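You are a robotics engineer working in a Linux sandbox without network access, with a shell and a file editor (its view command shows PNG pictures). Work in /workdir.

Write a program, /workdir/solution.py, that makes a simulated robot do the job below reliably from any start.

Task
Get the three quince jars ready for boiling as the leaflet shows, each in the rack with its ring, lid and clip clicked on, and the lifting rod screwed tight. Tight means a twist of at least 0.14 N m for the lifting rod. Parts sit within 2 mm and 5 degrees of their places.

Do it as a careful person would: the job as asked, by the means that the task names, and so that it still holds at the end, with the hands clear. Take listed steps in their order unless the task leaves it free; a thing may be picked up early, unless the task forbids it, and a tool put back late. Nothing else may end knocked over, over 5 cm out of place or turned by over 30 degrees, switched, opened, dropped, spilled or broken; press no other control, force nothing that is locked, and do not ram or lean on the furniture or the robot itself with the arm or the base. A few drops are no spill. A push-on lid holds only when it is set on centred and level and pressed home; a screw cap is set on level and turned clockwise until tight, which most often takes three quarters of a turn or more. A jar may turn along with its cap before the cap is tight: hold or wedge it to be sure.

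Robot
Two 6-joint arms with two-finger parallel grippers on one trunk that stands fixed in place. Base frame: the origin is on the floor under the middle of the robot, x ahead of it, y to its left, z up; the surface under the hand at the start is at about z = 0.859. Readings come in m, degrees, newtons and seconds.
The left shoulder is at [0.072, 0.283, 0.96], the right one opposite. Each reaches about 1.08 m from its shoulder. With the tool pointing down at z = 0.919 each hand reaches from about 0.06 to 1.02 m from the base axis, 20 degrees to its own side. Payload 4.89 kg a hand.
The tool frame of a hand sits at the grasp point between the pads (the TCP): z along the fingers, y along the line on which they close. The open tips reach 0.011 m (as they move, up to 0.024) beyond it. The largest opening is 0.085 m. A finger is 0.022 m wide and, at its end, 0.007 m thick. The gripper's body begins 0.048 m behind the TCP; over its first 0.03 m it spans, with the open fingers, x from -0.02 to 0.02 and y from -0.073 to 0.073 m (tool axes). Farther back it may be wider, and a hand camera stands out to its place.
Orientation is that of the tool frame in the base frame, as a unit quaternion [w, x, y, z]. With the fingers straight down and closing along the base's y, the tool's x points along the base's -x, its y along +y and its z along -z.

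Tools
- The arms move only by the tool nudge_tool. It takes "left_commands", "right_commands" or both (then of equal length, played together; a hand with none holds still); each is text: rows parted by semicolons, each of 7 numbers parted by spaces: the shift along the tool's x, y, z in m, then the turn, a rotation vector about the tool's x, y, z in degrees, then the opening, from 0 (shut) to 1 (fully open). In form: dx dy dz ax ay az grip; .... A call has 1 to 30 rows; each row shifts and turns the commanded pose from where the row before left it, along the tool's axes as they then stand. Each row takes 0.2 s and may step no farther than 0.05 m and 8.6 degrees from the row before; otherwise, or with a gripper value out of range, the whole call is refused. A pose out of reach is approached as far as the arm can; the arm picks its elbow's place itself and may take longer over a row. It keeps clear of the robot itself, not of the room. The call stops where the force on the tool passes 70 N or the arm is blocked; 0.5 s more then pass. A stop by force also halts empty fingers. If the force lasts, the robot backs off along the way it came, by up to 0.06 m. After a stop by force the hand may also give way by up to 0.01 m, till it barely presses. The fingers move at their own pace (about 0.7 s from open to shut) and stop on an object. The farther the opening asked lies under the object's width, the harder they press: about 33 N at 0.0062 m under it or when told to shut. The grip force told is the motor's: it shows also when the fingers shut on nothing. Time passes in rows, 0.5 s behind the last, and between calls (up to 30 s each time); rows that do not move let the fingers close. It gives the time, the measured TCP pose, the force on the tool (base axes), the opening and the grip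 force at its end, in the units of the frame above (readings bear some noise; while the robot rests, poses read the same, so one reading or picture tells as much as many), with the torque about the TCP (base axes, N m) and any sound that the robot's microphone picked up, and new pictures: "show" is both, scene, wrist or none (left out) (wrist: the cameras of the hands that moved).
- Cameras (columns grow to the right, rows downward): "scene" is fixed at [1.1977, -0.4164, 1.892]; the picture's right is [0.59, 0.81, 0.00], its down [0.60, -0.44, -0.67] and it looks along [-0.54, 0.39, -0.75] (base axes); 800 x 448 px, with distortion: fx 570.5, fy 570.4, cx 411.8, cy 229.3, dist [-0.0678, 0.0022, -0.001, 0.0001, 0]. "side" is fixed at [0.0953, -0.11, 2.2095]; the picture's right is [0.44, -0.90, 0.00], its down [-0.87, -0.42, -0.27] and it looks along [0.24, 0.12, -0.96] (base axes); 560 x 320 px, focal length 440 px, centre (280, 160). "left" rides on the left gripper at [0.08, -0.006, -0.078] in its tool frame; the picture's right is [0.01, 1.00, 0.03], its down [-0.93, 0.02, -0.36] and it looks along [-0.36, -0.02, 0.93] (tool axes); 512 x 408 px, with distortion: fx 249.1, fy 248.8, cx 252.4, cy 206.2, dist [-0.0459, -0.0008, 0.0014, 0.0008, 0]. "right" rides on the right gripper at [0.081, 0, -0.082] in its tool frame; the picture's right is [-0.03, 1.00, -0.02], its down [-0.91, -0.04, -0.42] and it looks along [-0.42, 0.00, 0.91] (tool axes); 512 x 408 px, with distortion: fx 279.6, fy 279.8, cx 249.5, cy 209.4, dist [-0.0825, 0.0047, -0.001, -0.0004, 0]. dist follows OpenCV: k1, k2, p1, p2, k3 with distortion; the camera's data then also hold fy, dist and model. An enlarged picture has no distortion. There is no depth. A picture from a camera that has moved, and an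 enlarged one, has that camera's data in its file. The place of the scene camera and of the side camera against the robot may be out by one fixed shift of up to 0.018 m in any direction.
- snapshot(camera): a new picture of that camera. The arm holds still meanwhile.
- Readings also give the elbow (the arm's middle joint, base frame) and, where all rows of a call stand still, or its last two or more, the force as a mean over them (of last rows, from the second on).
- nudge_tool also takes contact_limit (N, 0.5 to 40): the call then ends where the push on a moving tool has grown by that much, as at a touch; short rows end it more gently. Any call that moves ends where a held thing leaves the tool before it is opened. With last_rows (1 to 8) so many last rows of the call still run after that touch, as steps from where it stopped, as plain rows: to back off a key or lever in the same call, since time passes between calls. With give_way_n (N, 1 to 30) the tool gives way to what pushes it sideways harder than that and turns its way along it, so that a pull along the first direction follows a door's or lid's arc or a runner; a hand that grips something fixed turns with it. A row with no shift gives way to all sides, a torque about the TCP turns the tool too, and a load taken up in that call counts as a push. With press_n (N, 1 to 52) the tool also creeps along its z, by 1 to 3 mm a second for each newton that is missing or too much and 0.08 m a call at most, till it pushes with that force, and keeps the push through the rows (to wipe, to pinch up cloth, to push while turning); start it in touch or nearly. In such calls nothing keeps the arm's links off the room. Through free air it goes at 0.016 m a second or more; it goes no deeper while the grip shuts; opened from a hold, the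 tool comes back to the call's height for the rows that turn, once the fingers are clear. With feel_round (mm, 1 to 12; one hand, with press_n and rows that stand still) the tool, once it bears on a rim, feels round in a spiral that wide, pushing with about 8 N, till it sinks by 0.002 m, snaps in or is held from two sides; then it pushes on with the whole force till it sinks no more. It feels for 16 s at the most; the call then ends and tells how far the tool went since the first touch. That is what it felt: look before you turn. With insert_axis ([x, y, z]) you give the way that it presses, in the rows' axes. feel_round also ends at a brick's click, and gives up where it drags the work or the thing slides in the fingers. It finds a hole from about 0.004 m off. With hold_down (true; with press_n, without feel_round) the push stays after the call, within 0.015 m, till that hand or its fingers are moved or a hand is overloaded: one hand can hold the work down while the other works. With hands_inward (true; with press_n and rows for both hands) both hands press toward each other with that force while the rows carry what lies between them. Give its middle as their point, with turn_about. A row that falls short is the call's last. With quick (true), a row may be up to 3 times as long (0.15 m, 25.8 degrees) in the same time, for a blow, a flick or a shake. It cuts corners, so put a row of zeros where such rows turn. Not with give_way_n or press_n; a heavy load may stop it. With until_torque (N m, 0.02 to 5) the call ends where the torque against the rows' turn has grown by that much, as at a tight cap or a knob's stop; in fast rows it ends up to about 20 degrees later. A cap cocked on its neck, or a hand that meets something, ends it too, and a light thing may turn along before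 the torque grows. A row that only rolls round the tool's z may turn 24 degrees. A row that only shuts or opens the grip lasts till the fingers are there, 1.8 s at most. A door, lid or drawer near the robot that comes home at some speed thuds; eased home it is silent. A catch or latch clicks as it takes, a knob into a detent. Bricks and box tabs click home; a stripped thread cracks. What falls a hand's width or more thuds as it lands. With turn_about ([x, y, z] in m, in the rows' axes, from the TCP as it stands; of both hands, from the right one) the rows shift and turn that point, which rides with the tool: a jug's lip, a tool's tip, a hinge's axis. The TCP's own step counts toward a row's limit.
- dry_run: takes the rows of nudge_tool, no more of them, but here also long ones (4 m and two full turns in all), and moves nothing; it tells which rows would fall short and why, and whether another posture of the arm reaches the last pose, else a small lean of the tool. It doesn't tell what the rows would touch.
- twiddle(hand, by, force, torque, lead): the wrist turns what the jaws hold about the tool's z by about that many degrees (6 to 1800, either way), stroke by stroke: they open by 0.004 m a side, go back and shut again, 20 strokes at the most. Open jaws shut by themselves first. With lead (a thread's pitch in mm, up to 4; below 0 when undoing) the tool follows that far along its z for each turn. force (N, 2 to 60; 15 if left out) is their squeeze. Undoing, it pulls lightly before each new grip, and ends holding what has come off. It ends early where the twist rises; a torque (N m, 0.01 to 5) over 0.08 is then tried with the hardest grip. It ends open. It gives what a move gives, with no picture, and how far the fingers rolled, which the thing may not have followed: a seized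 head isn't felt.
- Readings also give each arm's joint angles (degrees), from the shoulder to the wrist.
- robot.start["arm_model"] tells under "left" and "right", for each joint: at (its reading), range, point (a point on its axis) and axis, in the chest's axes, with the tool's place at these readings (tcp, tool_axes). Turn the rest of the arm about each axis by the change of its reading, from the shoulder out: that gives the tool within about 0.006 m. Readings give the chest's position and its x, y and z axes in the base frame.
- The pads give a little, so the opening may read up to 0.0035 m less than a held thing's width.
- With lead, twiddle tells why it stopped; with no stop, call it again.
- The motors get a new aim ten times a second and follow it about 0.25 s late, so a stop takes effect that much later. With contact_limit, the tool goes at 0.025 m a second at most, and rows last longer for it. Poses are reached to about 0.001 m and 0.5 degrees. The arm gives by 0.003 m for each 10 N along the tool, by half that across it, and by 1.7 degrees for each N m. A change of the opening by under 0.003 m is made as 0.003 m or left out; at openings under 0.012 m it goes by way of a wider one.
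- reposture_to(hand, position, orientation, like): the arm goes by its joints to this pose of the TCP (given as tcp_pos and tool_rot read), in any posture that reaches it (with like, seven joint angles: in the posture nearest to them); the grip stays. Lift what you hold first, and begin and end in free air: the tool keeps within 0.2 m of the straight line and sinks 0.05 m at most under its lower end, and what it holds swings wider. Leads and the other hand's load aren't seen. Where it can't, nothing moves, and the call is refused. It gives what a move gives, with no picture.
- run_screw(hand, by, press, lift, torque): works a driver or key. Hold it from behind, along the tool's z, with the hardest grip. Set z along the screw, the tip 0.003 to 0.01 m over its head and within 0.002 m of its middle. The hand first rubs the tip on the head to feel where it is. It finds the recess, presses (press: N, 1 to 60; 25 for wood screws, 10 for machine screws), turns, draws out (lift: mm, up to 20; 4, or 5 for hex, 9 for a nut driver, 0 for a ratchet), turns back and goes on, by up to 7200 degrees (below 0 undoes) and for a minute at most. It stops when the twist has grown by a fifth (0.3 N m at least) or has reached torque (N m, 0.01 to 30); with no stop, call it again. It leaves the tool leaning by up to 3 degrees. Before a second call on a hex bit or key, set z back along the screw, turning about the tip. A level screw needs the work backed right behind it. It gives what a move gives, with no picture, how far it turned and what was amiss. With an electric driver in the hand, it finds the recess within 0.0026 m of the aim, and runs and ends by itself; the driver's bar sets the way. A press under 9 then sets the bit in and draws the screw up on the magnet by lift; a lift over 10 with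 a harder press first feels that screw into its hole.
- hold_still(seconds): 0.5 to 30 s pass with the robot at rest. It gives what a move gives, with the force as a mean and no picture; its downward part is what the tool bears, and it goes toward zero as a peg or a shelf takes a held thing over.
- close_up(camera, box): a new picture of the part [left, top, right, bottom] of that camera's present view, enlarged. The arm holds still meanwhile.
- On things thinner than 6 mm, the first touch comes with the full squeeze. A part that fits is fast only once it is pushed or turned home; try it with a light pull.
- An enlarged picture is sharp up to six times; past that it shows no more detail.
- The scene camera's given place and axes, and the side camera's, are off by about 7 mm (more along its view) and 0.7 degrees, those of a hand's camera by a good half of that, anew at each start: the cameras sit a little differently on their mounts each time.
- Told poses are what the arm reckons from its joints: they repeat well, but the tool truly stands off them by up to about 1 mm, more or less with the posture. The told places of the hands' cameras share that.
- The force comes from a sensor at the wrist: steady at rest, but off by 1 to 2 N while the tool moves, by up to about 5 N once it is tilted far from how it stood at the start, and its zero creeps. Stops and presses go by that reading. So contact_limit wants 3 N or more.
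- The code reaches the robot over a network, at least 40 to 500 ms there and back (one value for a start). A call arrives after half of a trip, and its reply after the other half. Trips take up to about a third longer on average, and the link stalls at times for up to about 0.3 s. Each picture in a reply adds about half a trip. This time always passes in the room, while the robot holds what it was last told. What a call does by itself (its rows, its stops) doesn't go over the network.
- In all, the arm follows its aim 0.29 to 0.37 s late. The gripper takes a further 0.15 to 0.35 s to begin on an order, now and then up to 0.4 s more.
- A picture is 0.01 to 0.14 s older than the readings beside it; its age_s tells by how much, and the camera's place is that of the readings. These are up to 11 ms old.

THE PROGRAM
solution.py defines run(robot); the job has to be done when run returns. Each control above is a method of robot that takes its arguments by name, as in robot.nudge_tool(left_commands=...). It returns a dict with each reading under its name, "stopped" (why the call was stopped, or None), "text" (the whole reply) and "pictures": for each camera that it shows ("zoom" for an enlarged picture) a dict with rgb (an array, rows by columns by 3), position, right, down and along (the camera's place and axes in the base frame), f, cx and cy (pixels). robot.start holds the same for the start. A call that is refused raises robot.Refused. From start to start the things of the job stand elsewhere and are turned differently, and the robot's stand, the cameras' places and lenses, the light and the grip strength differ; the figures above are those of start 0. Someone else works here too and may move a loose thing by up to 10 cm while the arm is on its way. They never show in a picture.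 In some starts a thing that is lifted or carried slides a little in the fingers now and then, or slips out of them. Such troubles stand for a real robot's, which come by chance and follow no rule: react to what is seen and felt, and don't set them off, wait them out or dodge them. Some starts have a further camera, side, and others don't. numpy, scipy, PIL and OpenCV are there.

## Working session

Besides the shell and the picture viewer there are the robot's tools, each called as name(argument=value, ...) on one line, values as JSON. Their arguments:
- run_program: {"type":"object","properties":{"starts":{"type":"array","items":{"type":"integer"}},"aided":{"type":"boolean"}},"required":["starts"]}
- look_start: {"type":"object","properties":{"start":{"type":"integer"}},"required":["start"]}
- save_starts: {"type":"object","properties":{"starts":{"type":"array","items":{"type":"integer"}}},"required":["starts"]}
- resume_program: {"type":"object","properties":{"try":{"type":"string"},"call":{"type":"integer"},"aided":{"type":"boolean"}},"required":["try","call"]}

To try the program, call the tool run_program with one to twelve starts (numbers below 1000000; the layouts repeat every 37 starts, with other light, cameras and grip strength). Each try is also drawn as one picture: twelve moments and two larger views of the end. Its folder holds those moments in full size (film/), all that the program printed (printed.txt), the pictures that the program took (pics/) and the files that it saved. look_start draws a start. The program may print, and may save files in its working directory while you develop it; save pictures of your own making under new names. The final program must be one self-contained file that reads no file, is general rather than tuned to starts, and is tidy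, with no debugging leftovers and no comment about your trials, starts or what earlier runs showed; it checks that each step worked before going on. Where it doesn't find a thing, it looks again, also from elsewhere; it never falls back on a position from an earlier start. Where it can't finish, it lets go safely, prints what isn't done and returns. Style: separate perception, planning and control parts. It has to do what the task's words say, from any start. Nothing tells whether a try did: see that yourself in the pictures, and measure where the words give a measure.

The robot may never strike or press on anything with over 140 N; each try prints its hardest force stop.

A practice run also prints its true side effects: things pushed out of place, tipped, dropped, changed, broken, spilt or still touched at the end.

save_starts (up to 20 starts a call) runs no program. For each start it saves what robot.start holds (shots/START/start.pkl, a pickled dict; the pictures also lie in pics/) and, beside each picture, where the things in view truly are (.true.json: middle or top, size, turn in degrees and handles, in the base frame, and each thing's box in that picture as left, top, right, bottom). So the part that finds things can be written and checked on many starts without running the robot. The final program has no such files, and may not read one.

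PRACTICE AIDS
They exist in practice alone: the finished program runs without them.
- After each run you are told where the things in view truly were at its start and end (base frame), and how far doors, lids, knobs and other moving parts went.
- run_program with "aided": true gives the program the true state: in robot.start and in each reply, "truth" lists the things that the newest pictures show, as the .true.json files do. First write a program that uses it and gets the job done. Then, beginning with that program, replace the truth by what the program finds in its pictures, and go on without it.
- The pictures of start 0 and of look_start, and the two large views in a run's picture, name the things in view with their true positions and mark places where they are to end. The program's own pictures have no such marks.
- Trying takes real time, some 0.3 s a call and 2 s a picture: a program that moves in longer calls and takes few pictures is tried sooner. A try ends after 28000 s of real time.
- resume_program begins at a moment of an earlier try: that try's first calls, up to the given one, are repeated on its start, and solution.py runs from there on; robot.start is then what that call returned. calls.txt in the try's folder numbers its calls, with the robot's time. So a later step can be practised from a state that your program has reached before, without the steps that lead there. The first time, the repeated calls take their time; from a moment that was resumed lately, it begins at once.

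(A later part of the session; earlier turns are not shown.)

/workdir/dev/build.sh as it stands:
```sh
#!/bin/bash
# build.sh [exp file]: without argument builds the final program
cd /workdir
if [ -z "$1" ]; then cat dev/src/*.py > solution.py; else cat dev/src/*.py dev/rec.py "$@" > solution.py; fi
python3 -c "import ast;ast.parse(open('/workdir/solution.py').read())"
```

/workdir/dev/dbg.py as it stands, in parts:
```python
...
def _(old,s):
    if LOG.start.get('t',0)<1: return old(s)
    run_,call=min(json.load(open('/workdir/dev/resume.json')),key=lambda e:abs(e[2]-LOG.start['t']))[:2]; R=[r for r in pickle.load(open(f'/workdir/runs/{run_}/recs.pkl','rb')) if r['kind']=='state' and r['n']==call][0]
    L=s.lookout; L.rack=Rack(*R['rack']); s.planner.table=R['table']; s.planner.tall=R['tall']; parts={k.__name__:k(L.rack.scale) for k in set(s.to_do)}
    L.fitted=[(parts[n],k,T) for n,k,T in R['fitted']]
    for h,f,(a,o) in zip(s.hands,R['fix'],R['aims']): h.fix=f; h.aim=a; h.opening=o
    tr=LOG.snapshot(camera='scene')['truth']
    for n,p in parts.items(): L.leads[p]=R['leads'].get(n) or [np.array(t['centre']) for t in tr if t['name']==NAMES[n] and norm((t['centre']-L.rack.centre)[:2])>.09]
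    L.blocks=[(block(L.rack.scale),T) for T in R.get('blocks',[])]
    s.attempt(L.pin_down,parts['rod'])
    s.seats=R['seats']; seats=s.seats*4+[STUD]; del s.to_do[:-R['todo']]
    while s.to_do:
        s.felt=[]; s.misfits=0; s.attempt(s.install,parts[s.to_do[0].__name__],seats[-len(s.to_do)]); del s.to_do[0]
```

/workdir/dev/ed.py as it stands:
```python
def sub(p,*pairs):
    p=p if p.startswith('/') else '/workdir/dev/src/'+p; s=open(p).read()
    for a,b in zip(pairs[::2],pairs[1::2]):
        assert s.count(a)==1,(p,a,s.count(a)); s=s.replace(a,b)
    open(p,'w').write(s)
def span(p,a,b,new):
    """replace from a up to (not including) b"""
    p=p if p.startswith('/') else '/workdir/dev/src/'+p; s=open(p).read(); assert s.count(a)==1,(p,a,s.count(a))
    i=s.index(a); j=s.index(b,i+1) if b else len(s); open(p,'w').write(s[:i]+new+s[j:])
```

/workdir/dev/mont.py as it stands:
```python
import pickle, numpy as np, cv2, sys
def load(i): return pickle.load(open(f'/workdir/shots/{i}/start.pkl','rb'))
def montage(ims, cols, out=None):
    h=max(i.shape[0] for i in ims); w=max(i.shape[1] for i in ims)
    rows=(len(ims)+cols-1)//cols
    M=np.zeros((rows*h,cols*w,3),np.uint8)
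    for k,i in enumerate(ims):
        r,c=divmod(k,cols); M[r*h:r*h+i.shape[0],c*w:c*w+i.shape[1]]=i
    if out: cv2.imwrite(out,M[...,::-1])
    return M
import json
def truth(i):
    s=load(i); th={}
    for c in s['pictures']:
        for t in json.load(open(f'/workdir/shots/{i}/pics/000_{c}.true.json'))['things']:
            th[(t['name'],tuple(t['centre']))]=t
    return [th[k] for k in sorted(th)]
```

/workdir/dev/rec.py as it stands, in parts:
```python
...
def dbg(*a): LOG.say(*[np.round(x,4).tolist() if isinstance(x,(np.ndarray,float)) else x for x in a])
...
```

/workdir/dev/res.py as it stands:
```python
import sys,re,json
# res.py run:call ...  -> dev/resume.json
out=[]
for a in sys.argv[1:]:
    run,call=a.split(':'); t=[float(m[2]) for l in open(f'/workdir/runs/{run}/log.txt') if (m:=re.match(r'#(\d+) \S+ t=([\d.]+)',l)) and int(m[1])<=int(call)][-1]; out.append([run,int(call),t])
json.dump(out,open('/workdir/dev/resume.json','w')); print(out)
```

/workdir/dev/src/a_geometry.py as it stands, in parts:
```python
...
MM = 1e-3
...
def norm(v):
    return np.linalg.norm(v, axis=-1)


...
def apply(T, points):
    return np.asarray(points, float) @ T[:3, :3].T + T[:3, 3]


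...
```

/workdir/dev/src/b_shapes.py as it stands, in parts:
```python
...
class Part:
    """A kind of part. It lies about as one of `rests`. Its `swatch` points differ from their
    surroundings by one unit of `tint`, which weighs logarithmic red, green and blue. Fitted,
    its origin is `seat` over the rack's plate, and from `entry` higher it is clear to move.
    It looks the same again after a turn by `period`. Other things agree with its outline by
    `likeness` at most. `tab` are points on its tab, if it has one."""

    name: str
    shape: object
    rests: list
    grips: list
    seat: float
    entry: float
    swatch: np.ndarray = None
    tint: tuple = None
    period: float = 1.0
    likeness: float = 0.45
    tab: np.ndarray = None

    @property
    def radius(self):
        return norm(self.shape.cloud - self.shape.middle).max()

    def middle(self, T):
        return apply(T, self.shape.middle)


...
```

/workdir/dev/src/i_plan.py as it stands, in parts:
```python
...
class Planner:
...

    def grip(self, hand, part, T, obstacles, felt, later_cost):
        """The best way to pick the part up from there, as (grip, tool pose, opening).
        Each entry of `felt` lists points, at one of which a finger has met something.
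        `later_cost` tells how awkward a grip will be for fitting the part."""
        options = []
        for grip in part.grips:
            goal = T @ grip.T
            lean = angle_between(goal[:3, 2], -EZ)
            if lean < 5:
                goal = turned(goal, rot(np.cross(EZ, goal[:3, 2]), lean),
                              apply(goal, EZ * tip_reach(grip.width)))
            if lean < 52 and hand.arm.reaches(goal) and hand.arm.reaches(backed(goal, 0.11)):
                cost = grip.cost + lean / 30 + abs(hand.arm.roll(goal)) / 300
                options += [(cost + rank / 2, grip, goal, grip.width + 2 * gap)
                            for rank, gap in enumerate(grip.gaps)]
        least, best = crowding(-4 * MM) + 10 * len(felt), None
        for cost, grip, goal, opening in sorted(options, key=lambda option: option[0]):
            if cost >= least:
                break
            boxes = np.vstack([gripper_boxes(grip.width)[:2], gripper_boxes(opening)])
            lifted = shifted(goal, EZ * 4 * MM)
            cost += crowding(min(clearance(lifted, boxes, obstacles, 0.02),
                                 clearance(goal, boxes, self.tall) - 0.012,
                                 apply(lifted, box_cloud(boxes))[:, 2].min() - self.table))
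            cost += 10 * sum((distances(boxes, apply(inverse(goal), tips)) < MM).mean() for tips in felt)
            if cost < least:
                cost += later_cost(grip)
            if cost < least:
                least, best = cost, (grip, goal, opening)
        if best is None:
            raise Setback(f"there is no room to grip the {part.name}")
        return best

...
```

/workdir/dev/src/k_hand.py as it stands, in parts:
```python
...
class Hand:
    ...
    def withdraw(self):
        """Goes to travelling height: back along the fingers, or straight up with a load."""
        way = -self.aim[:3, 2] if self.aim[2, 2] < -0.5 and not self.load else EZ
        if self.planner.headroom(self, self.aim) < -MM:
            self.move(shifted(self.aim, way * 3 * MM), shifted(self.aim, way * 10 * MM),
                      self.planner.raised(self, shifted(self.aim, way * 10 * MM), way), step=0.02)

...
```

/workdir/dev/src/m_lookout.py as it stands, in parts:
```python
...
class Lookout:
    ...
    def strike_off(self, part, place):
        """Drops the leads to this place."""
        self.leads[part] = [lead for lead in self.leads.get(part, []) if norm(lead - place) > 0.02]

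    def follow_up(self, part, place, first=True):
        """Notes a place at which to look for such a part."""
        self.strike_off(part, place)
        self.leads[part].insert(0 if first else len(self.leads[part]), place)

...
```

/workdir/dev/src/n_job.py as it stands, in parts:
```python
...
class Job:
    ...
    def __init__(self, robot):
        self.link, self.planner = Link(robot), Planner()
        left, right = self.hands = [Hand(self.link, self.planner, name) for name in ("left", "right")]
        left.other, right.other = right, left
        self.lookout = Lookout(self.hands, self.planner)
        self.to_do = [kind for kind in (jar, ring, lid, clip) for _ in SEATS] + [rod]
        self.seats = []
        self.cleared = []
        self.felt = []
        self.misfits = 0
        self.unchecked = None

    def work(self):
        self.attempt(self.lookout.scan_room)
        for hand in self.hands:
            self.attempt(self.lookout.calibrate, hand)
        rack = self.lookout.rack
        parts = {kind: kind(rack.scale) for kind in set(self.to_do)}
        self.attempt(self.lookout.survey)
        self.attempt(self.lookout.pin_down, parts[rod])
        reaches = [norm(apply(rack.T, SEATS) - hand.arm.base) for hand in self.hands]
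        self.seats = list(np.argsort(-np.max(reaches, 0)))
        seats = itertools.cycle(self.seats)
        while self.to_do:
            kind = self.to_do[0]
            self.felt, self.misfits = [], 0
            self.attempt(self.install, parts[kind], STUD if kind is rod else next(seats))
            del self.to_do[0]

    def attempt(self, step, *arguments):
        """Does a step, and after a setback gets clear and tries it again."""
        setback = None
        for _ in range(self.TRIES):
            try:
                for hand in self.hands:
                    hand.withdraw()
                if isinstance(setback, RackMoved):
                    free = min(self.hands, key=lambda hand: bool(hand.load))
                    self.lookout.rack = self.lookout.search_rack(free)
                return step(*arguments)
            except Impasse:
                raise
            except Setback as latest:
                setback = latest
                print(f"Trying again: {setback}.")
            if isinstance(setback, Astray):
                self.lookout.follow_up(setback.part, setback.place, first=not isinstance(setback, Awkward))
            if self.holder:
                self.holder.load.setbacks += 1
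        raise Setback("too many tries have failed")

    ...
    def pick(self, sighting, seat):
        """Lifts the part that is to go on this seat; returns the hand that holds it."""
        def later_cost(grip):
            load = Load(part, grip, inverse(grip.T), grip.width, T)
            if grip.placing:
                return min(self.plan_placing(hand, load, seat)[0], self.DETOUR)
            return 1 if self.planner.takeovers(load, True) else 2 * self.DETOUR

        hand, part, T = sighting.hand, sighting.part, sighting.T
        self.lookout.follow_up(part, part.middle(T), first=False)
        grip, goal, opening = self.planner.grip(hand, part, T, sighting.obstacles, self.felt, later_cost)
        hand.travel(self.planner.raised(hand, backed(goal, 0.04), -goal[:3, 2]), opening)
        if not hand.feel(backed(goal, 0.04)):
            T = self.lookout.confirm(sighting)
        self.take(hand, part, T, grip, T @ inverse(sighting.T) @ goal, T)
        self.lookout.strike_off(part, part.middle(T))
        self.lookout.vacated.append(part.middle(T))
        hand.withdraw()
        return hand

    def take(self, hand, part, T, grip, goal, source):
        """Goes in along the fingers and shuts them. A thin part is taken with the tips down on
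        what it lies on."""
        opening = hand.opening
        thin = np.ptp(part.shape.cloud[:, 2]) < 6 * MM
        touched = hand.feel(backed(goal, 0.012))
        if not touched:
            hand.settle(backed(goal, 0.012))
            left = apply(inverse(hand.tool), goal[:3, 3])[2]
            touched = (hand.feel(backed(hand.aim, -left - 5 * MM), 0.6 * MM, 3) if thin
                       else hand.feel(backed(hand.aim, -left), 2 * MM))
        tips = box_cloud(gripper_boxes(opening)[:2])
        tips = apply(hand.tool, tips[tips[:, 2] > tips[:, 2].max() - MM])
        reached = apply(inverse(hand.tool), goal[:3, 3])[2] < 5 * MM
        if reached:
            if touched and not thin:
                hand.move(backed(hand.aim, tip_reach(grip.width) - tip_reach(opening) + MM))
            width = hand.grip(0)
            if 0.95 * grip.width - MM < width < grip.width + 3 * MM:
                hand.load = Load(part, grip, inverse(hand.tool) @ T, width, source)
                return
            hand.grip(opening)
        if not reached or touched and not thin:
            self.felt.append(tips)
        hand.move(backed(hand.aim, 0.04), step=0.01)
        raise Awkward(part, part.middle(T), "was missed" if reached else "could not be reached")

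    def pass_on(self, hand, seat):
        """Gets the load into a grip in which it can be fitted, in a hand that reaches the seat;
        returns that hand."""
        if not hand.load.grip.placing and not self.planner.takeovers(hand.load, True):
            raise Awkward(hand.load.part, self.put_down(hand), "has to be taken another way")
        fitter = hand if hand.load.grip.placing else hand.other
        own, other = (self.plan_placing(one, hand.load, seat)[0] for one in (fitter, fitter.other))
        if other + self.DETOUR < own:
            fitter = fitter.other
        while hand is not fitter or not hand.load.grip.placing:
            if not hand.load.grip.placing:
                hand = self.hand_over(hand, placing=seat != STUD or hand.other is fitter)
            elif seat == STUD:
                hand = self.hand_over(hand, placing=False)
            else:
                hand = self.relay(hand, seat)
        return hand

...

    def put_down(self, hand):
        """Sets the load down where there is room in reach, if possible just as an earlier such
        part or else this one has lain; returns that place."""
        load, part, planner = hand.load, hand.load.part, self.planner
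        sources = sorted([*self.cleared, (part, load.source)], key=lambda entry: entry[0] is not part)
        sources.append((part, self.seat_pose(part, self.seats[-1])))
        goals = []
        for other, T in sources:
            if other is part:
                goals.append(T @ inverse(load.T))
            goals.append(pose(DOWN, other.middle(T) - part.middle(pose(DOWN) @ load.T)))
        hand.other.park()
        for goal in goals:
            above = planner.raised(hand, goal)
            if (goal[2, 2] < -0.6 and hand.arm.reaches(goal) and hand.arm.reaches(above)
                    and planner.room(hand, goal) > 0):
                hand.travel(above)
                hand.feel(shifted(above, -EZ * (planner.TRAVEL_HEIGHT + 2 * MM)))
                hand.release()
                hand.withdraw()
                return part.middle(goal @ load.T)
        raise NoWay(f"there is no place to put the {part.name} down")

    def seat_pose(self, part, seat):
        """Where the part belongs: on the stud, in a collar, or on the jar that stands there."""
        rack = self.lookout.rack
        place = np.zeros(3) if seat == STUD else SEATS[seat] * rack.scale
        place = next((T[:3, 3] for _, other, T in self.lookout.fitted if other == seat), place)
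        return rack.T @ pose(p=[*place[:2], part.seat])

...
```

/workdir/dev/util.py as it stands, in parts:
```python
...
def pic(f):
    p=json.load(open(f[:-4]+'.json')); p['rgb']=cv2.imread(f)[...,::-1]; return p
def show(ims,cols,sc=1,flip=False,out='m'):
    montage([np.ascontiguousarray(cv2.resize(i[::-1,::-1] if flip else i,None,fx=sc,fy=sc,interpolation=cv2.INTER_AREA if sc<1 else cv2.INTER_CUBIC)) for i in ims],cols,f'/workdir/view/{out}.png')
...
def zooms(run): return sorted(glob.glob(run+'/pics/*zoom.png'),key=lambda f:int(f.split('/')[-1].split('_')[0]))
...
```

View /workdir/view/m.png

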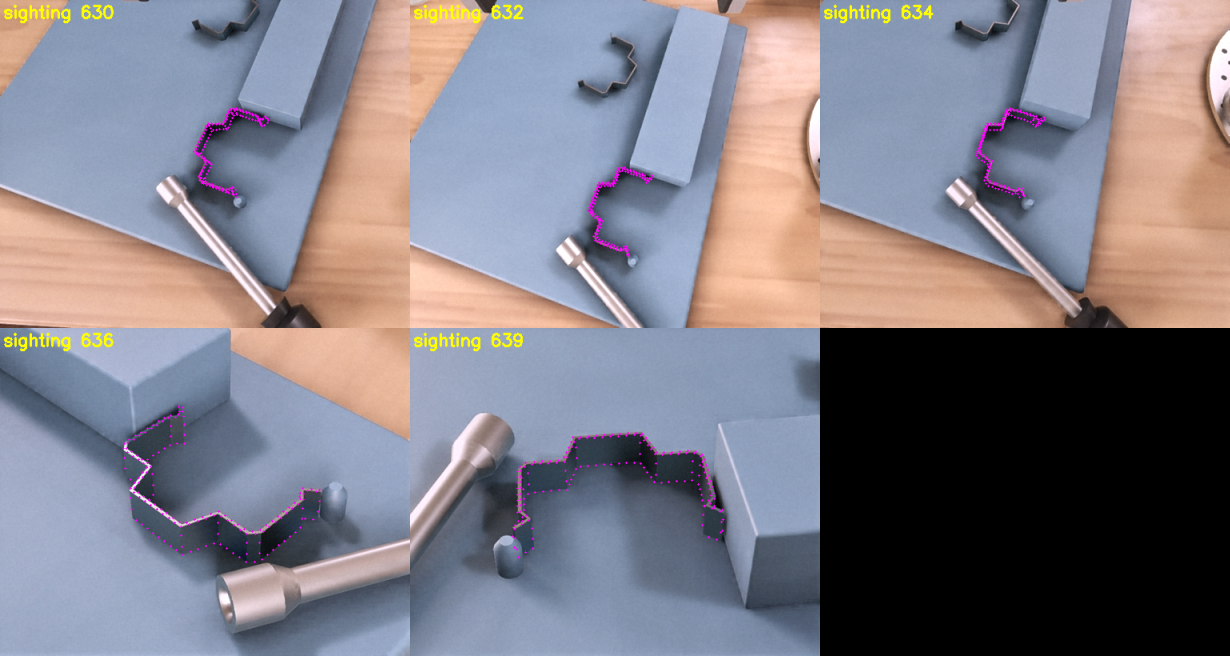

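```bash
cd /workdir; cat runs/0{2[2-9],3*,4*}_start*/printed.txt 2>/dev/null | grep "Trying again" | sort | uniq -c | sort -rn; ls -d runs/0{2[2-9],3*,4*}_start* | wc -l; grep -l "lid slipped" runs/*/printed.txt
python3 - <<'E'
import sys; sys.path.insert(0,'dev')
from ed import *
sub('b_shapes.py','''    def middle(self, T):
        return apply(T, self.shape.middle)
''','''    @property
    def thin(self):
        return np.ptp(self.shape.cloud[:, 2]) < 6 * MM

    def middle(self, T):
        return apply(T, self.shape.middle)
''')
sub('i_plan.py','''        Each entry of `felt` lists points, at one of which a finger has met something.
''','''        Each entry of `misses` lists the points at which the finger tips were in a try that failed.
''','def grip(self, hand, part, T, obstacles, felt, later_cost):','def grip(self, hand, part, T, obstacles, misses, later_cost):',
'            if lean < 5:\n','            if lean < (15 if part.thin else 5):\n',
'10 * len(felt), None','10 * len(misses), None',
'.mean() for tips in felt)','.mean() for tips in misses)')
sub('n_job.py','        self.felt = []\n','        self.misses = []\n',
'self.felt, self.misfits = [], 0','self.misfits = 0',
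'''        hand, part, T = sighting.hand, sighting.part, sighting.T
        self.lookout.follow_up(part, part.middle(T), first=False)
        grip, goal, opening = self.planner.grip(hand, part, T, sighting.obstacles, self.felt, later_cost)
''','''        def here(tips):
            return norm(tips.mean(0) - part.middle(T)) < part.radius + 0.03

        hand, part, T = sighting.hand, sighting.part, sighting.T
        self.lookout.follow_up(part, part.middle(T), first=False)
        misses = [*filter(here, self.misses)]
        grip, goal, opening = self.planner.grip(hand, part, T, sighting.obstacles, misses, later_cost)
''',
'''        self.lookout.strike_off(part, part.middle(T))
        self.lookout.vacated''','''        self.misses = [*itertools.filterfalse(here, self.misses)]
        self.lookout.strike_off(part, part.middle(T))
        self.lookout.vacated''',
'''        thin = np.ptp(part.shape.cloud[:, 2]) < 6 * MM
''','',
'0.6 * MM, 3) if thin\n','0.6 * MM, 3) if part.thin\n',
'            if touched and not thin:\n                hand.move','            if touched and not part.thin:\n                hand.move',
'''        if not reached or touched and not thin:
            self.felt.append(tips)
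''','''        self.misses.append(tips)
''',
'self.put_down(hand), "has to be taken another way")','self.put_down(hand, back=False), "has to be taken another way")',
'''    def put_down(self, hand):
        """Sets the load down where there is room in reach, if possible just as an earlier such
        part or else this one has lain; returns that place."""
        load, part, planner = hand.load, hand.load.part, self.planner
        sources = sorted([*self.cleared, (part, load.source)], key=lambda entry: entry[0] is not part)
        sources.append((part, self.seat_pose(part, self.seats[-1])))
        goals = []
        for other, T in sources:
''','''    def put_down(self, hand, back=True):
        """Sets the load down where there is room in reach, if possible just as an earlier such
        part has lain or else, if it may go `back`, as this one has; returns that place."""
        load, part, planner = hand.load, hand.load.part, self.planner
        own, seat = (part, load.source), (part, self.seat_pose(part, self.seats[-1]))
        sources = sorted(self.cleared + [own] * back, key=lambda entry: entry[0] is not part)
        goals = []
        for other, T in (*sources, seat, own):
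''',
'''                hand.withdraw()
                return part.middle(goal @ load.T)
''','''                hand.withdraw()
                place = part.middle(goal @ load.T)
                self.cleared = [(other, T) for other, T in self.cleared if norm(other.middle(T) - place) > 0.03]
                return place
''')
sub('/workdir/dev/dbg.py','s.felt=[]; ','')
E
grep -n felt dev/src/*.py; awk 'length>110{print FILENAME": "FNR}' dev/src/*.py; ls runs/031_start80 runs/031_start80/pics | head -20; cat runs/031_start80/printed.txt; cat dev/clean.py; cat dev/util.py
```

```text
     13 Trying again: there is no room to grip the clip.
     11 Trying again: the ring slipped out of the fingers.
     10 Trying again: the ring was missed.
      9 Trying again: there is no room to grip the ring.
      8 Trying again: the ring could not be reached.
      8 Trying again: the jar does not sit right.
      7 Trying again: the clip could not be reached.
      6 Trying again: the right hand has fallen short.
      6 Trying again: the lid does not go down on its seat.
      6 Trying again: the jar slipped out of the fingers.
      6 Trying again: the jar is no longer where it was.
      5 Trying again: the clip slipped out of the fingers.
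      4 Trying again: there is no way to hand the clip over.
      4 Trying again: the rod could not be reached.
      3 Trying again: the rod slipped out of the fingers.
      3 Trying again: the lid needs a new grip.
      3 Trying again: the lid is no longer where it was.
      3 Trying again: the lid does not keep still in the fingers.
      3 Trying again: the clip was missed.
      3 Trying again: the clip is no longer where it was.
      2 Trying again: the ring has to be taken by its tab.
      2 Trying again: the ring did not come between the fingers as planned.
      2 Trying again: the left hand can't get a view of the rack.
      2 Trying again: the jar does not keep still in the fingers.
      2 Trying again: the clip needs a new grip.
      2 Trying again: the clip did not come between the fingers as planned.
      1 Trying again: the ring has to be taken another way.
      1 Trying again: the ring does not sit right.
      1 Trying again: the lid slipped out of the fingers.
      1 Trying again: something is in the way of the lid.
80
runs/016_start0/printed.txt
runs/020_start27/printed.txt
runs/020_start3/printed.txt
runs/026_start36/printed.txt
dev/src/n_job.py: 216
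runs/031_start80:
calls.txt
film
film.png
pics
printed.txt
solution.py

runs/031_start80/pics:
000_left.json
000_left.png
000_right.json
000_right.png
000_scene.json
000_scene.png
000_side.json
000_side.png
007_zoom.json
007_zoom.png
010_zoom.json
Trying again: the ring slipped out of the fingers.
Giving up: no loose ring is to be seen.
Not fitted: ring, lid, lid, lid, clip, clip, clip, rod
"""offline views of a clean run (needs shots/<start>/start.pkl): C=Clean('031_start81'); C.view(i,'left')"""
import sys; sys.path.insert(0,'/workdir/dev')
from util import *
class Clean:
    def __init__(s,run):
        s.run='/workdir/runs/'+run; s.Z=zooms(s.run); st=load(int(run.split('start')[1])); s.mount={}; s.fix={}
        s.t=[float(l.split()[1]) for l in open(s.run+'/calls.txt') if 'close_up' in l]
        for n in ('left','right'):
            tool=pose(Rotation.from_quat(np.roll(st[n+'_tool_rot'],-1)).as_matrix(),st[n+'_tcp_pos']); s.mount[n]=inverse(tool)@View(st['pictures'][n]).told; s.fix[n]=np.eye(4)
        z=NOMINAL_TABLE+PLATE_HEIGHT
        for n,a in (('left',19),('right',26)):
            s.rack,s.fix[n]=calibrate([s.view(i,n) for i in range(a,a+7)],z); z=s.rack.centre[2]
    def view(s,i,n,w=.085):
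        v=View(pic(s.Z[i]),s.fix[n]); v.blockers=[(v.told@inverse(s.mount[n]),gripper_boxes(w)[:-2])]; return v
import sys,time,pickle,glob,json; sys.path.insert(0,'/workdir'); sys.path.insert(0,'/workdir/dev')
from mont import *
for _f in sorted(glob.glob('/workdir/dev/src/*.py')): exec(compile(open(_f).read(),_f,'exec'))
np.set_printoptions(precision=3,suppress=True,linewidth=160)
def mk(d):
    v=View.__new__(View); v.__dict__.update(d)
    if v.rgb.ndim<3: v.rgb=cv2.imdecode(v.rgb,1)
    return v
def data(run):
    d=pickle.load(open(f'/workdir/runs/{run}/data.pkl','rb'))
    return {k:([mk(x) for x in v] if isinstance(v,list) and v and isinstance(v[0],dict) and 'rgb' in v[0] else v) for k,v in d.items()}
def rect(v,T,xr,yr,res=0.1,grid=5,s=1):
    gx=np.arange(xr[0],xr[1],res); gy=np.arange(yr[1],yr[0],-res); X,Y=np.meshgrid(gx,gy)
    uv=v.project(apply(T,np.stack([X,Y,0*X],-1)*MM*s)).astype(np.float32)
    im=cv2.remap(v.rgb,uv[...,0],uv[...,1],cv2.INTER_CUBIC)
    for x in np.arange(np.ceil(xr[0]/grid)*grid,xr[1],grid):
        c=int(round((x-xr[0])/res)); im[::4,c]=(255,255,0); cv2.putText(im,str(int(x)),(c,12),0,0.35,(255,0,0),1)
    for y in np.arange(np.ceil(yr[0]/grid+.01)*grid,yr[1],grid):
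        c=int(round((yr[1]-y)/res)); im[c,::4]=(255,255,0); cv2.putText(im,str(int(y)),(0,c),0,0.35,(255,0,0),1)
    return im
def pic(f):
    p=json.load(open(f[:-4]+'.json')); p['rgb']=cv2.imread(f)[...,::-1]; return p
def show(ims,cols,sc=1,flip=False,out='m'):
    montage([np.ascontiguousarray(cv2.resize(i[::-1,::-1] if flip else i,None,fx=sc,fy=sc,interpolation=cv2.INTER_AREA if sc<1 else cv2.INTER_CUBIC)) for i in ims],cols,f'/workdir/view/{out}.png')
RUNS=[r.split('/')[-1] for r in sorted(glob.glob('/workdir/runs/013_*'))]
def overlay(v,shape,T,rad=.05,size=256,col=(255,0,255),text=None,others=()):
    m=apply(T,shape.middle); c=v.project(m); h=rad/v.pixel_size(m); k=size/(2*h)
    A=np.array([[k,0,-k*(c[0]-h)],[0,k,-k*(c[1]-h)]]); im=cv2.warpAffine(v.rgb,A,(size,size),flags=cv2.INTER_CUBIC)
    for sh,TT,cl in ((shape,T,col),*others):
        if cl is None: continue
        p,_=seen_outline(sh,TT,v)
        for q in v.project(p)*k+A[:,2]:
            x,y=int(round(q[0])),int(round(q[1]))
            if 0<=x<size and 0<=y<size: im[y,x]=cl; im[y:y+(size>200)+1,x]=cl
    if text: cv2.putText(im,text,(2,12),0,.42,(0,0,0),3); cv2.putText(im,text,(2,12),0,.42,(255,255,0),1)
    return im
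def recs(run,*kinds):
    run=glob.glob(f'/workdir/runs/{run}')[0]; R=[r for r in pickle.load(open(run+'/recs.pkl','rb')) if not kinds or r['kind'] in kinds]
    for r in R: r['run']=run
    return R
import functools
@functools.cache
def zooms(run): return sorted(glob.glob(run+'/pics/*zoom.png'),key=lambda f:int(f.split('/')[-1].split('_')[0]))
def views_of(r):
    out=[]
    for d in r['views']:
        v=View.__new__(View); v.__dict__.update(d); v.rgb=np.ascontiguousarray(cv2.imread(zooms(r['run'])[d['k']])[...,::-1]); out.append(v)
    return out
def part_of(r): return globals()[r['part']](r['scale'])
def dots(v,P,col=(255,0,255),im=None):
    im=v.rgb.copy() if im is None else im
    for q in v.project(P): cv2.circle(im,(int(np.clip(q[0],-9,9999)),int(np.clip(q[1],-9,9999))),1,col,-1)
    return im
```

```bash
cd /workdir; python3 - <<'E'
import sys; sys.path.insert(0,'dev')
from ed import *
sub('n_job.py','''                self.cleared = [(other, T) for other, T in self.cleared if norm(other.middle(T) - place) > 0.03]
''','''                self.cleared = [(kind, T) for kind, T in self.cleared if norm(kind.middle(T) - place) > 0.03]
''')
E
awk 'length>110{print FILENAME": "FNR}' dev/src/*.py
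python3 dev/res.py 041_start97:402; dev/build.sh dev/dbg.py
grep -n "left the tool\|thud" runs/031_start80/calls.txt | cut -c1-300; sed -n '1,3p' runs/031_start80/calls.txt | cut -c1-200; wc -l runs/031_start80/calls.txt; ls runs/031_start80/film
```

```text
[['041_start97', 402, 661.5]]
1 1.3 s nudge_tool
2 3.6 s nudge_tool
3 5.0 s nudge_tool
768 runs/031_start80/calls.txt
00_0s.png
01_46s.png
02_83s.png
03_143s.png
04_202s.png
05_320s.png
06_451s.png
07_660s.png
08_775s.png
09_964s.png
10_1126s.png
11_1333s.png
```

resume_program(try="041_start97", call=402, aided=true)

```text
start 97: the program ran to its end; ended at 1659 s after 416 calls; force stops 0; side effects: none; picture: runs/042_start97/film.png
truly, at the start (base frame, m): bottling rack middle [0.528, 0.116, 0.874], turned 22.0 degrees; bottling jar middle [0.433, 0.344, 0.907], turned 83.0 degrees; rubber ring middle [0.65, -0.048, 0.879], turned 1.0 degrees; glass lid middle [0.45, -0.057, 0.877], turned 52.0 degrees; bottling jar middle [0.485, 0.503, 0.907], turned 20.0 degrees; rubber ring middle [0.66, -0.134, 0.879], turned -175.0 degrees; glass lid middle [0.574, -0.129, 0.877], turned 5.0 degrees; bottling jar middle [0.528, 0.409, 0.907], turned -74.0 degrees; rubber ring middle [0.665, -0.222, 0.879], turned 175.0 degrees; glass lid middle [0.56, -0.223, 0.877], turned 2.0 degrees; spring clip middle [0.554, 0.27, 0.874], turned 9.0 degrees; spring clip middle [0.627, 0.511, 0.877], turned 140.0 degrees; spring clip middle [0.705, 0.395, 0.873], turned 153.0 degrees; lifting rod middle [0.575, 0.547, 0.878], turned 102.0 degrees; bottling rack left board middle [0.536, 0.41, 0.88], turned -83.0 degrees; bottling rack right board middle [0.591, -0.141, 0.868], turned -86.0 degrees
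truly, at the end (base frame, m): bottling rack middle [0.527, 0.116, 0.874], turned 22.0 degrees; bottling jar middle [0.507, 0.167, 0.903], turned 26.0 degrees; rubber ring middle [0.491, 0.078, 0.932], turned 112.0 degrees; glass lid middle [0.583, 0.109, 0.94], turned 55.0 degrees; bottling jar middle [0.494, 0.072, 0.903], turned -62.0 degrees; rubber ring middle [0.505, 0.172, 0.932], turned 111.0 degrees; glass lid middle [0.508, 0.167, 0.94], turned 32.0 degrees; bottling jar middle [0.583, 0.109, 0.903], turned -107.0 degrees; rubber ring middle [0.581, 0.115, 0.932], turned 112.0 degrees; glass lid middle [0.494, 0.072, 0.94], turned 26.0 degrees; spring clip middle [0.583, 0.109, 0.94], turned 22.0 degrees; spring clip middle [0.507, 0.167, 0.94], turned 22.0 degrees; spring clip middle [0.494, 0.072, 0.94], turned 22.0 degrees; lifting rod middle [0.527, 0.116, 0.951], turned -161.0 degrees; bottling rack left board middle [0.536, 0.41, 0.88], turned -83.0 degrees
truly, parts that move: fondue fork drawer slides from 0 (shut) to 361 (open) mm: 0 at the start, 0 to 0 on the way, 0 at the end; linen drawer slides from 0 (shut) to 361 (open) mm: 0 at the start, 0 to 0 on the way, 0 at the end
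All three jars are closed in the rack, and the lifting rod is tight.
```

```bash
cd /workdir; cp -r dev/src dev/old/src042; ls shots | tr '\n' ' '; python3 - <<'E'
import sys; sys.path.insert(0,'dev')
from util import *
run='/workdir/runs/031_start80'
Z=zooms(run); calls=[l.split() for l in open(run+'/calls.txt')]
cu=[c for c in calls if c[-1]=='close_up']
for i,(z,c) in enumerate(zip(Z,cu)):
    if 120<i<175:
        p=json.load(open(z[:-4]+'.json')); print(i,z.split('/')[-1],c[0],c[1],np.round(p['position'],3))
E
```

```text
0 1 10 11 12 13 14 15 16 17 18 19 2 20 21 22 23 24 25 26 27 28 29 3 30 31 32 33 34 35 36 37 38 39 4 5 6 7 8 80 81 9 121 307_zoom.png 265 463.6 [0.639 0.177 1.054]
122 311_zoom.png 268 475.7 [0.683 0.339 1.058]
123 317_zoom.png 274 490.8 [0.483 0.058 1.123]
124 318_zoom.png 275 491.3 [0.483 0.058 1.123]
125 320_zoom.png 277 495.8 [ 0.533 -0.244  1.21 ]
126 321_zoom.png 278 496.3 [ 0.533 -0.244  1.21 ]
127 325_zoom.png 281 507.0 [0.483 0.06  1.025]
128 326_zoom.png 282 507.5 [0.483 0.06  1.025]
129 328_zoom.png 284 510.2 [ 0.533 -0.243  1.113]
130 329_zoom.png 285 510.8 [ 0.533 -0.243  1.113]
131 339_zoom.png 294 530.0 [0.484 0.06  1.079]
132 340_zoom.png 295 530.5 [0.484 0.06  1.079]
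133 341_zoom.png 296 531.1 [ 0.533 -0.243  1.113]
134 342_zoom.png 297 531.6 [ 0.533 -0.243  1.113]
135 345_zoom.png 300 544.6 [ 0.623 -0.307  1.117]
136 347_zoom.png 302 547.1 [ 0.678 -0.255  1.119]
137 349_zoom.png 304 549.5 [ 0.623 -0.205  1.118]
138 351_zoom.png 306 554.5 [ 0.598 -0.107  1.038]
139 354_zoom.png 308 562.0 [ 0.626 -0.428  1.038]
140 357_zoom.png 311 572.5 [ 0.641 -0.253  1.017]
141 364_zoom.png 318 589.2 [0.595 0.089 1.085]
142 365_zoom.png 319 589.7 [0.595 0.089 1.085]
143 368_zoom.png 321 594.1 [0.594 0.367 1.177]
144 369_zoom.png 322 594.8 [0.594 0.367 1.177]
145 375_zoom.png 328 615.7 [0.573 0.036 1.122]
146 377_zoom.png 330 618.1 [0.628 0.086 1.122]
147 379_zoom.png 332 620.5 [0.573 0.135 1.122]
148 382_zoom.png 334 625.7 [0.559 0.248 1.08 ]
149 384_zoom.png 336 633.2 [ 0.555 -0.076  1.081]
150 386_zoom.png 338 642.8 [0.481 0.194 1.082]
151 388_zoom.png 340 650.3 [ 0.478 -0.128  1.084]
152 392_zoom.png 343 660.3 [ 0.615 -0.22   1.118]
153 394_zoom.png 345 662.6 [ 0.67  -0.17   1.118]
154 396_zoom.png 347 665.0 [ 0.615 -0.121  1.118]
155 398_zoom.png 349 670.0 [ 0.59  -0.023  1.038]
156 400_zoom.png 351 677.6 [ 0.618 -0.344  1.038]
157 403_zoom.png 354 689.0 [ 0.634 -0.169  1.017]
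158 412_zoom.png 362 706.3 [0.595 0.091 1.084]
159 413_zoom.png 363 706.8 [0.595 0.091 1.084]
160 415_zoom.png 365 711.3 [0.593 0.368 1.175]
161 416_zoom.png 366 711.9 [0.593 0.368 1.175]
162 419_zoom.png 369 720.5 [0.591 0.086 1.04 ]
163 420_zoom.png 370 721.0 [0.591 0.086 1.041]
164 422_zoom.png 372 723.3 [0.592 0.366 1.134]
165 423_zoom.png 373 723.9 [0.592 0.366 1.134]
166 430_zoom.png 379 739.0 [0.592 0.082 1.082]
167 431_zoom.png 380 739.6 [0.592 0.082 1.082]
168 432_zoom.png 381 740.1 [0.592 0.366 1.134]
169 433_zoom.png 382 740.7 [0.592 0.366 1.134]
170 436_zoom.png 385 748.1 [ 0.614 -0.137  1.117]
171 438_zoom.png 387 750.7 [ 0.669 -0.087  1.117]
172 440_zoom.png 389 753.0 [ 0.614 -0.038  1.118]
173 442_zoom.png 391 758.0 [0.588 0.061 1.038]
174 444_zoom.png 393 765.5 [ 0.617 -0.26   1.038]
```

View /workdir/runs/031_start80/film.png

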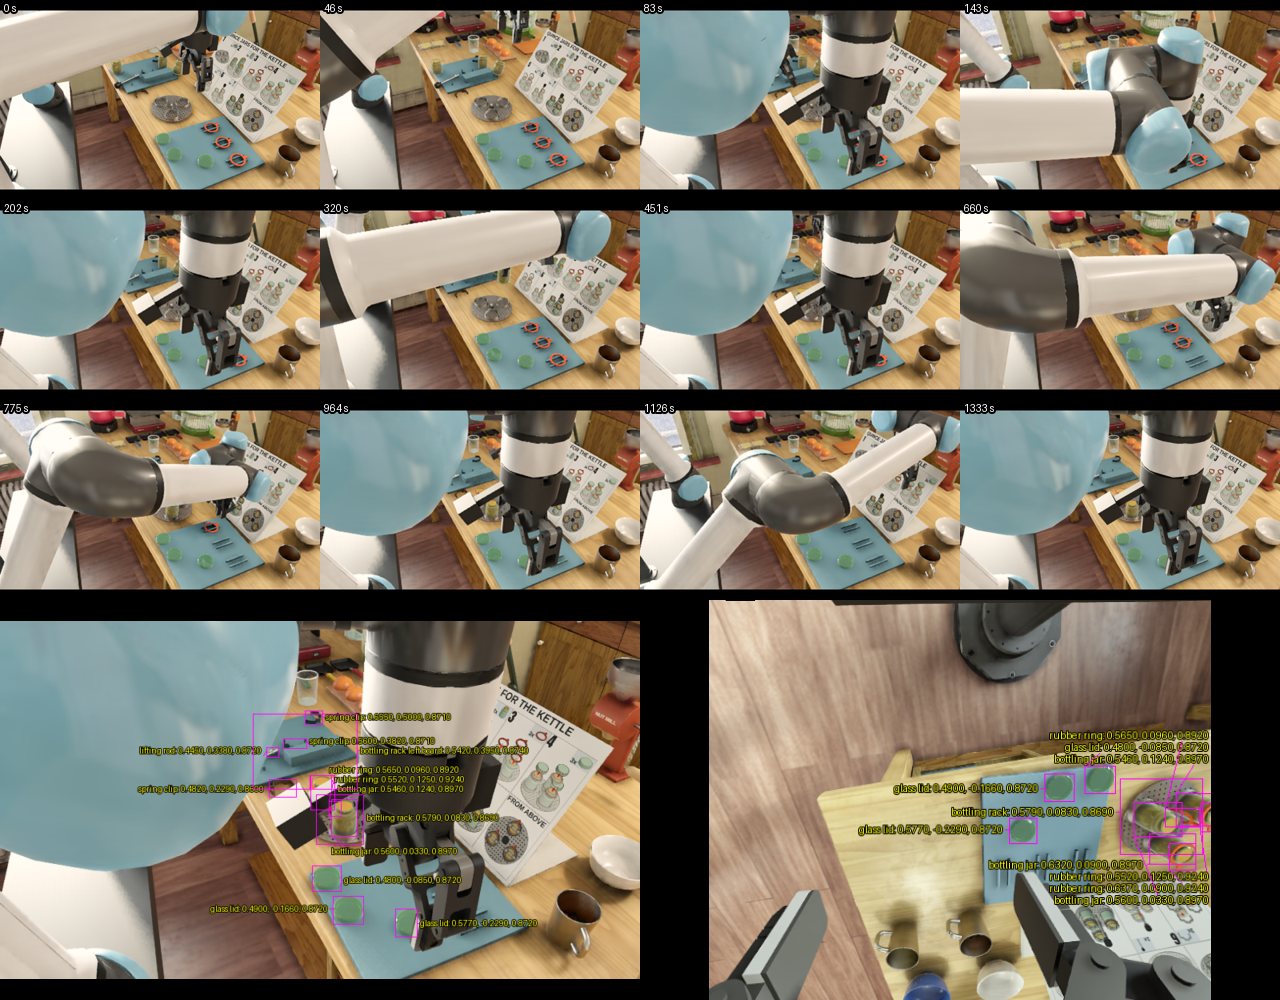

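```bash
cd /workdir; python3 - <<'E'
import sys; sys.path.insert(0,'dev')
from util import *
run='/workdir/runs/031_start80'
Z=zooms(run)
show([pic(Z[i])['rgb'] for i in (142,144,145,146,147,148,149,150,151)],3,.85,True)
E
cat dev/src/c_view.py | head -150
```

```text
# ======================================================================================
# Perception: pictures, and the points in space that several of them agree on
# ======================================================================================

FAINT_EDGE = 0.035


class View:
    """A picture without distortion. `fix` corrects the camera pose that the robot tells, and
    `blockers` are the poses and boxes of the hands."""

    def __init__(self, picture, fix=np.eye(4), blockers=()):
        self.rgb = np.ascontiguousarray(picture["rgb"])
        frame = np.column_stack([picture["right"], picture["down"], picture["along"]])
        self.told = pose(Rotation.from_matrix(frame).as_matrix(), picture["position"])
        self.T = self.told @ fix
        self.f = np.array([picture["f"], picture.get("fy", picture["f"])], float)
        self.centre = np.array([picture["cx"], picture["cy"]], float) - 0.5
        self.size = np.array(self.rgb.shape[1::-1])
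        self.blockers = blockers

    @property
    def eye(self):
        return self.T[:3, 3]

    def project(self, points, T=None):
        q = apply(inverse(self.T if T is None else T), points)
        return q[..., :2] / np.maximum(q[..., 2:], 1e-4) * self.f + self.centre

    def rays(self, pixels):
        """The steps from the eye through the pixels, each to a depth of one."""
        return ((pixels - self.centre) / self.f) @ self.T[:3, :2].T + self.T[:3, 2]

    def on_plane(self, pixels, z):
        rays = self.rays(pixels)
        return self.eye + rays * ((z - self.eye[2]) / np.minimum(rays[..., 2], -1e-3))[..., None]

    def inside(self, pixels, margin=1):
        return ((pixels >= margin) & (pixels <= self.size - 1 - margin)).all(-1)

    def pixel_size(self, point):
        """The length that one pixel covers at this point."""
        return max((point - self.eye) @ self.T[:3, 2], 0.02) / self.f[0]

    def warp(self, image, origin, column_step, row_step, size):
        """The image as it shows on a flat grid in space."""
        K = np.array([[self.f[0], 0, self.centre[0]], [0, self.f[1], self.centre[1]], [0, 0, 1]])
        H = K @ self.T[:3, :3].T @ np.column_stack([column_step, row_step, origin - self.eye])
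        return cv2.warpPerspective(image, H, tuple(int(n) for n in size),
                                   flags=cv2.INTER_LINEAR | cv2.WARP_INVERSE_MAP)

    @cached_property
    def free(self):
        """Mask of the pixels that show no hand."""
        u, v = np.meshgrid(*(np.linspace(0, n - 1, 64) for n in self.size))
        free = ~hidden(self.eye, self.blockers, self.eye + self.rays(np.c_[u.ravel(), v.ravel()]))
        free = cv2.erode(free.reshape(u.shape).astype(np.uint8), np.ones((2, 2)))
        return cv2.resize(free, tuple(self.size), interpolation=cv2.INTER_NEAREST)

    def levels(self, blur):
        """Logarithmic brightness, in which contrast does not depend on the light."""
        return np.log(cv2.GaussianBlur(self.rgb.astype(np.float32), (0, 0), blur) + 20)

    @cached_property
    def edges(self):
        return edge_field(self.rgb, 0.8)


def hidden(eye, blockers, points, margin=1.5 * MM):
    """Which of the points lie behind the blockers, which are pairs of a pose and boxes."""
    behind = np.zeros(len(points), bool)
    for T, boxes in blockers:
        origin = apply(inverse(T), eye)
        sight = apply(inverse(T), points) - origin + 1e-9
        for low, high in boxes:
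            a, b = (low - margin - origin) / sight, (high + margin - origin) / sight
            enter, leave = np.minimum(a, b).max(1), np.maximum(a, b).min(1)
            behind |= (enter < leave) & (enter < 1) & (leave > 0)
    return behind


def edge_field(rgb, blur):
    """Squared colour contrast at each pixel, as a vector at twice the angle of its normal."""
    smooth = cv2.GaussianBlur(rgb.astype(np.float32), (0, 0), blur)
    faint = (cv2.blur(smooth, (15, 15)) + 20) * (32 * FAINT_EDGE)
    gx, gy = cv2.Scharr(smooth, -1, 1, 0) / faint, cv2.Scharr(smooth, -1, 0, 1) / faint
    return cv2.merge([cv2.transform(v, np.ones((1, 3))) for v in (gx * gx - gy * gy, 2 * gx * gy)])


def sample(image, pixels):
    """The image at a two-dimensional array of places."""
    return cv2.remap(image, pixels.astype(np.float32), None, cv2.INTER_LINEAR)


def stereo_points(view, others, near, far):
    """The edges in a view, placed in space where two neighbouring views agree on their depth."""
    def texture(v):
        return (v.levels(1.2) - v.levels(5.0)) * v.free[..., None]

    def window(a, b):
        return cv2.blur(cv2.transform(a * b, np.ones((1, 3))), (5, 5))

    own = np.ascontiguousarray(texture(view)[::2, ::2])
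    shades = np.clip((view.levels(1.2)[::2, ::2] - 3) * 95, 0, 255).astype(np.uint8)
    edge = (cv2.Canny(shades, 14, 26) > 0) & (cv2.erode(view.free, np.ones((9, 9)))[::2, ::2] > 0)
    baseline = max(norm(v.eye - view.eye) for v in others)
    nearness = np.arange(-0.05, 1 / near, 1.5 / (view.f[0] * baseline))
    corner, right, below = view.rays(np.array([[0, 0], [2, 0], [0, 2]]))
    match = np.ones((len(nearness), edge.sum()), np.float32)
    own_energy = window(own, own)[edge]
    for other in others:
        theirs = texture(other)
        for i, k in enumerate(nearness):
            seen = other.warp(theirs, view.eye + corner / k, (right - corner) / k,
                              (below - corner) / k, edge.shape[::-1])
            energy = window(seen, seen)[edge]
            scale = 0.5 * np.sqrt(np.abs(own_energy * energy)) + 0.25 * (own_energy + energy)
            match[i] = np.minimum(match[i], window(own, seen)[edge] / (scale + 5e-5))
    column = np.arange(match.shape[1])
    best = np.clip(match.argmax(0), 1, len(nearness) - 2)
    before, peak, after = (match[best + i, column] for i in (-1, 0, 1))
    rival = np.where(np.abs(np.arange(len(nearness))[:, None] - best) > 4, match, -1).max(0)
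    sure = (peak > 0.7) & (1 - rival > 2.0 * (1 - peak)) & (peak >= np.maximum(before, after))
    between = 0.5 * (after - before) / np.maximum(2 * peak - before - after, 1e-6)
    depth = 1 / np.interp(best + between, np.arange(len(nearness)), nearness)
    sure &= (depth > 0) & (depth < far)
    pixels = np.argwhere(edge)[:, ::-1] * 2
    company = np.c_[pixels / 2, (best + between) * 2][sure]
    crowded = cKDTree(company).query_ball_point(company, 6, return_length=True) >= 7
    return (view.eye + view.rays(pixels) * depth[:, None])[sure][crowded]
```

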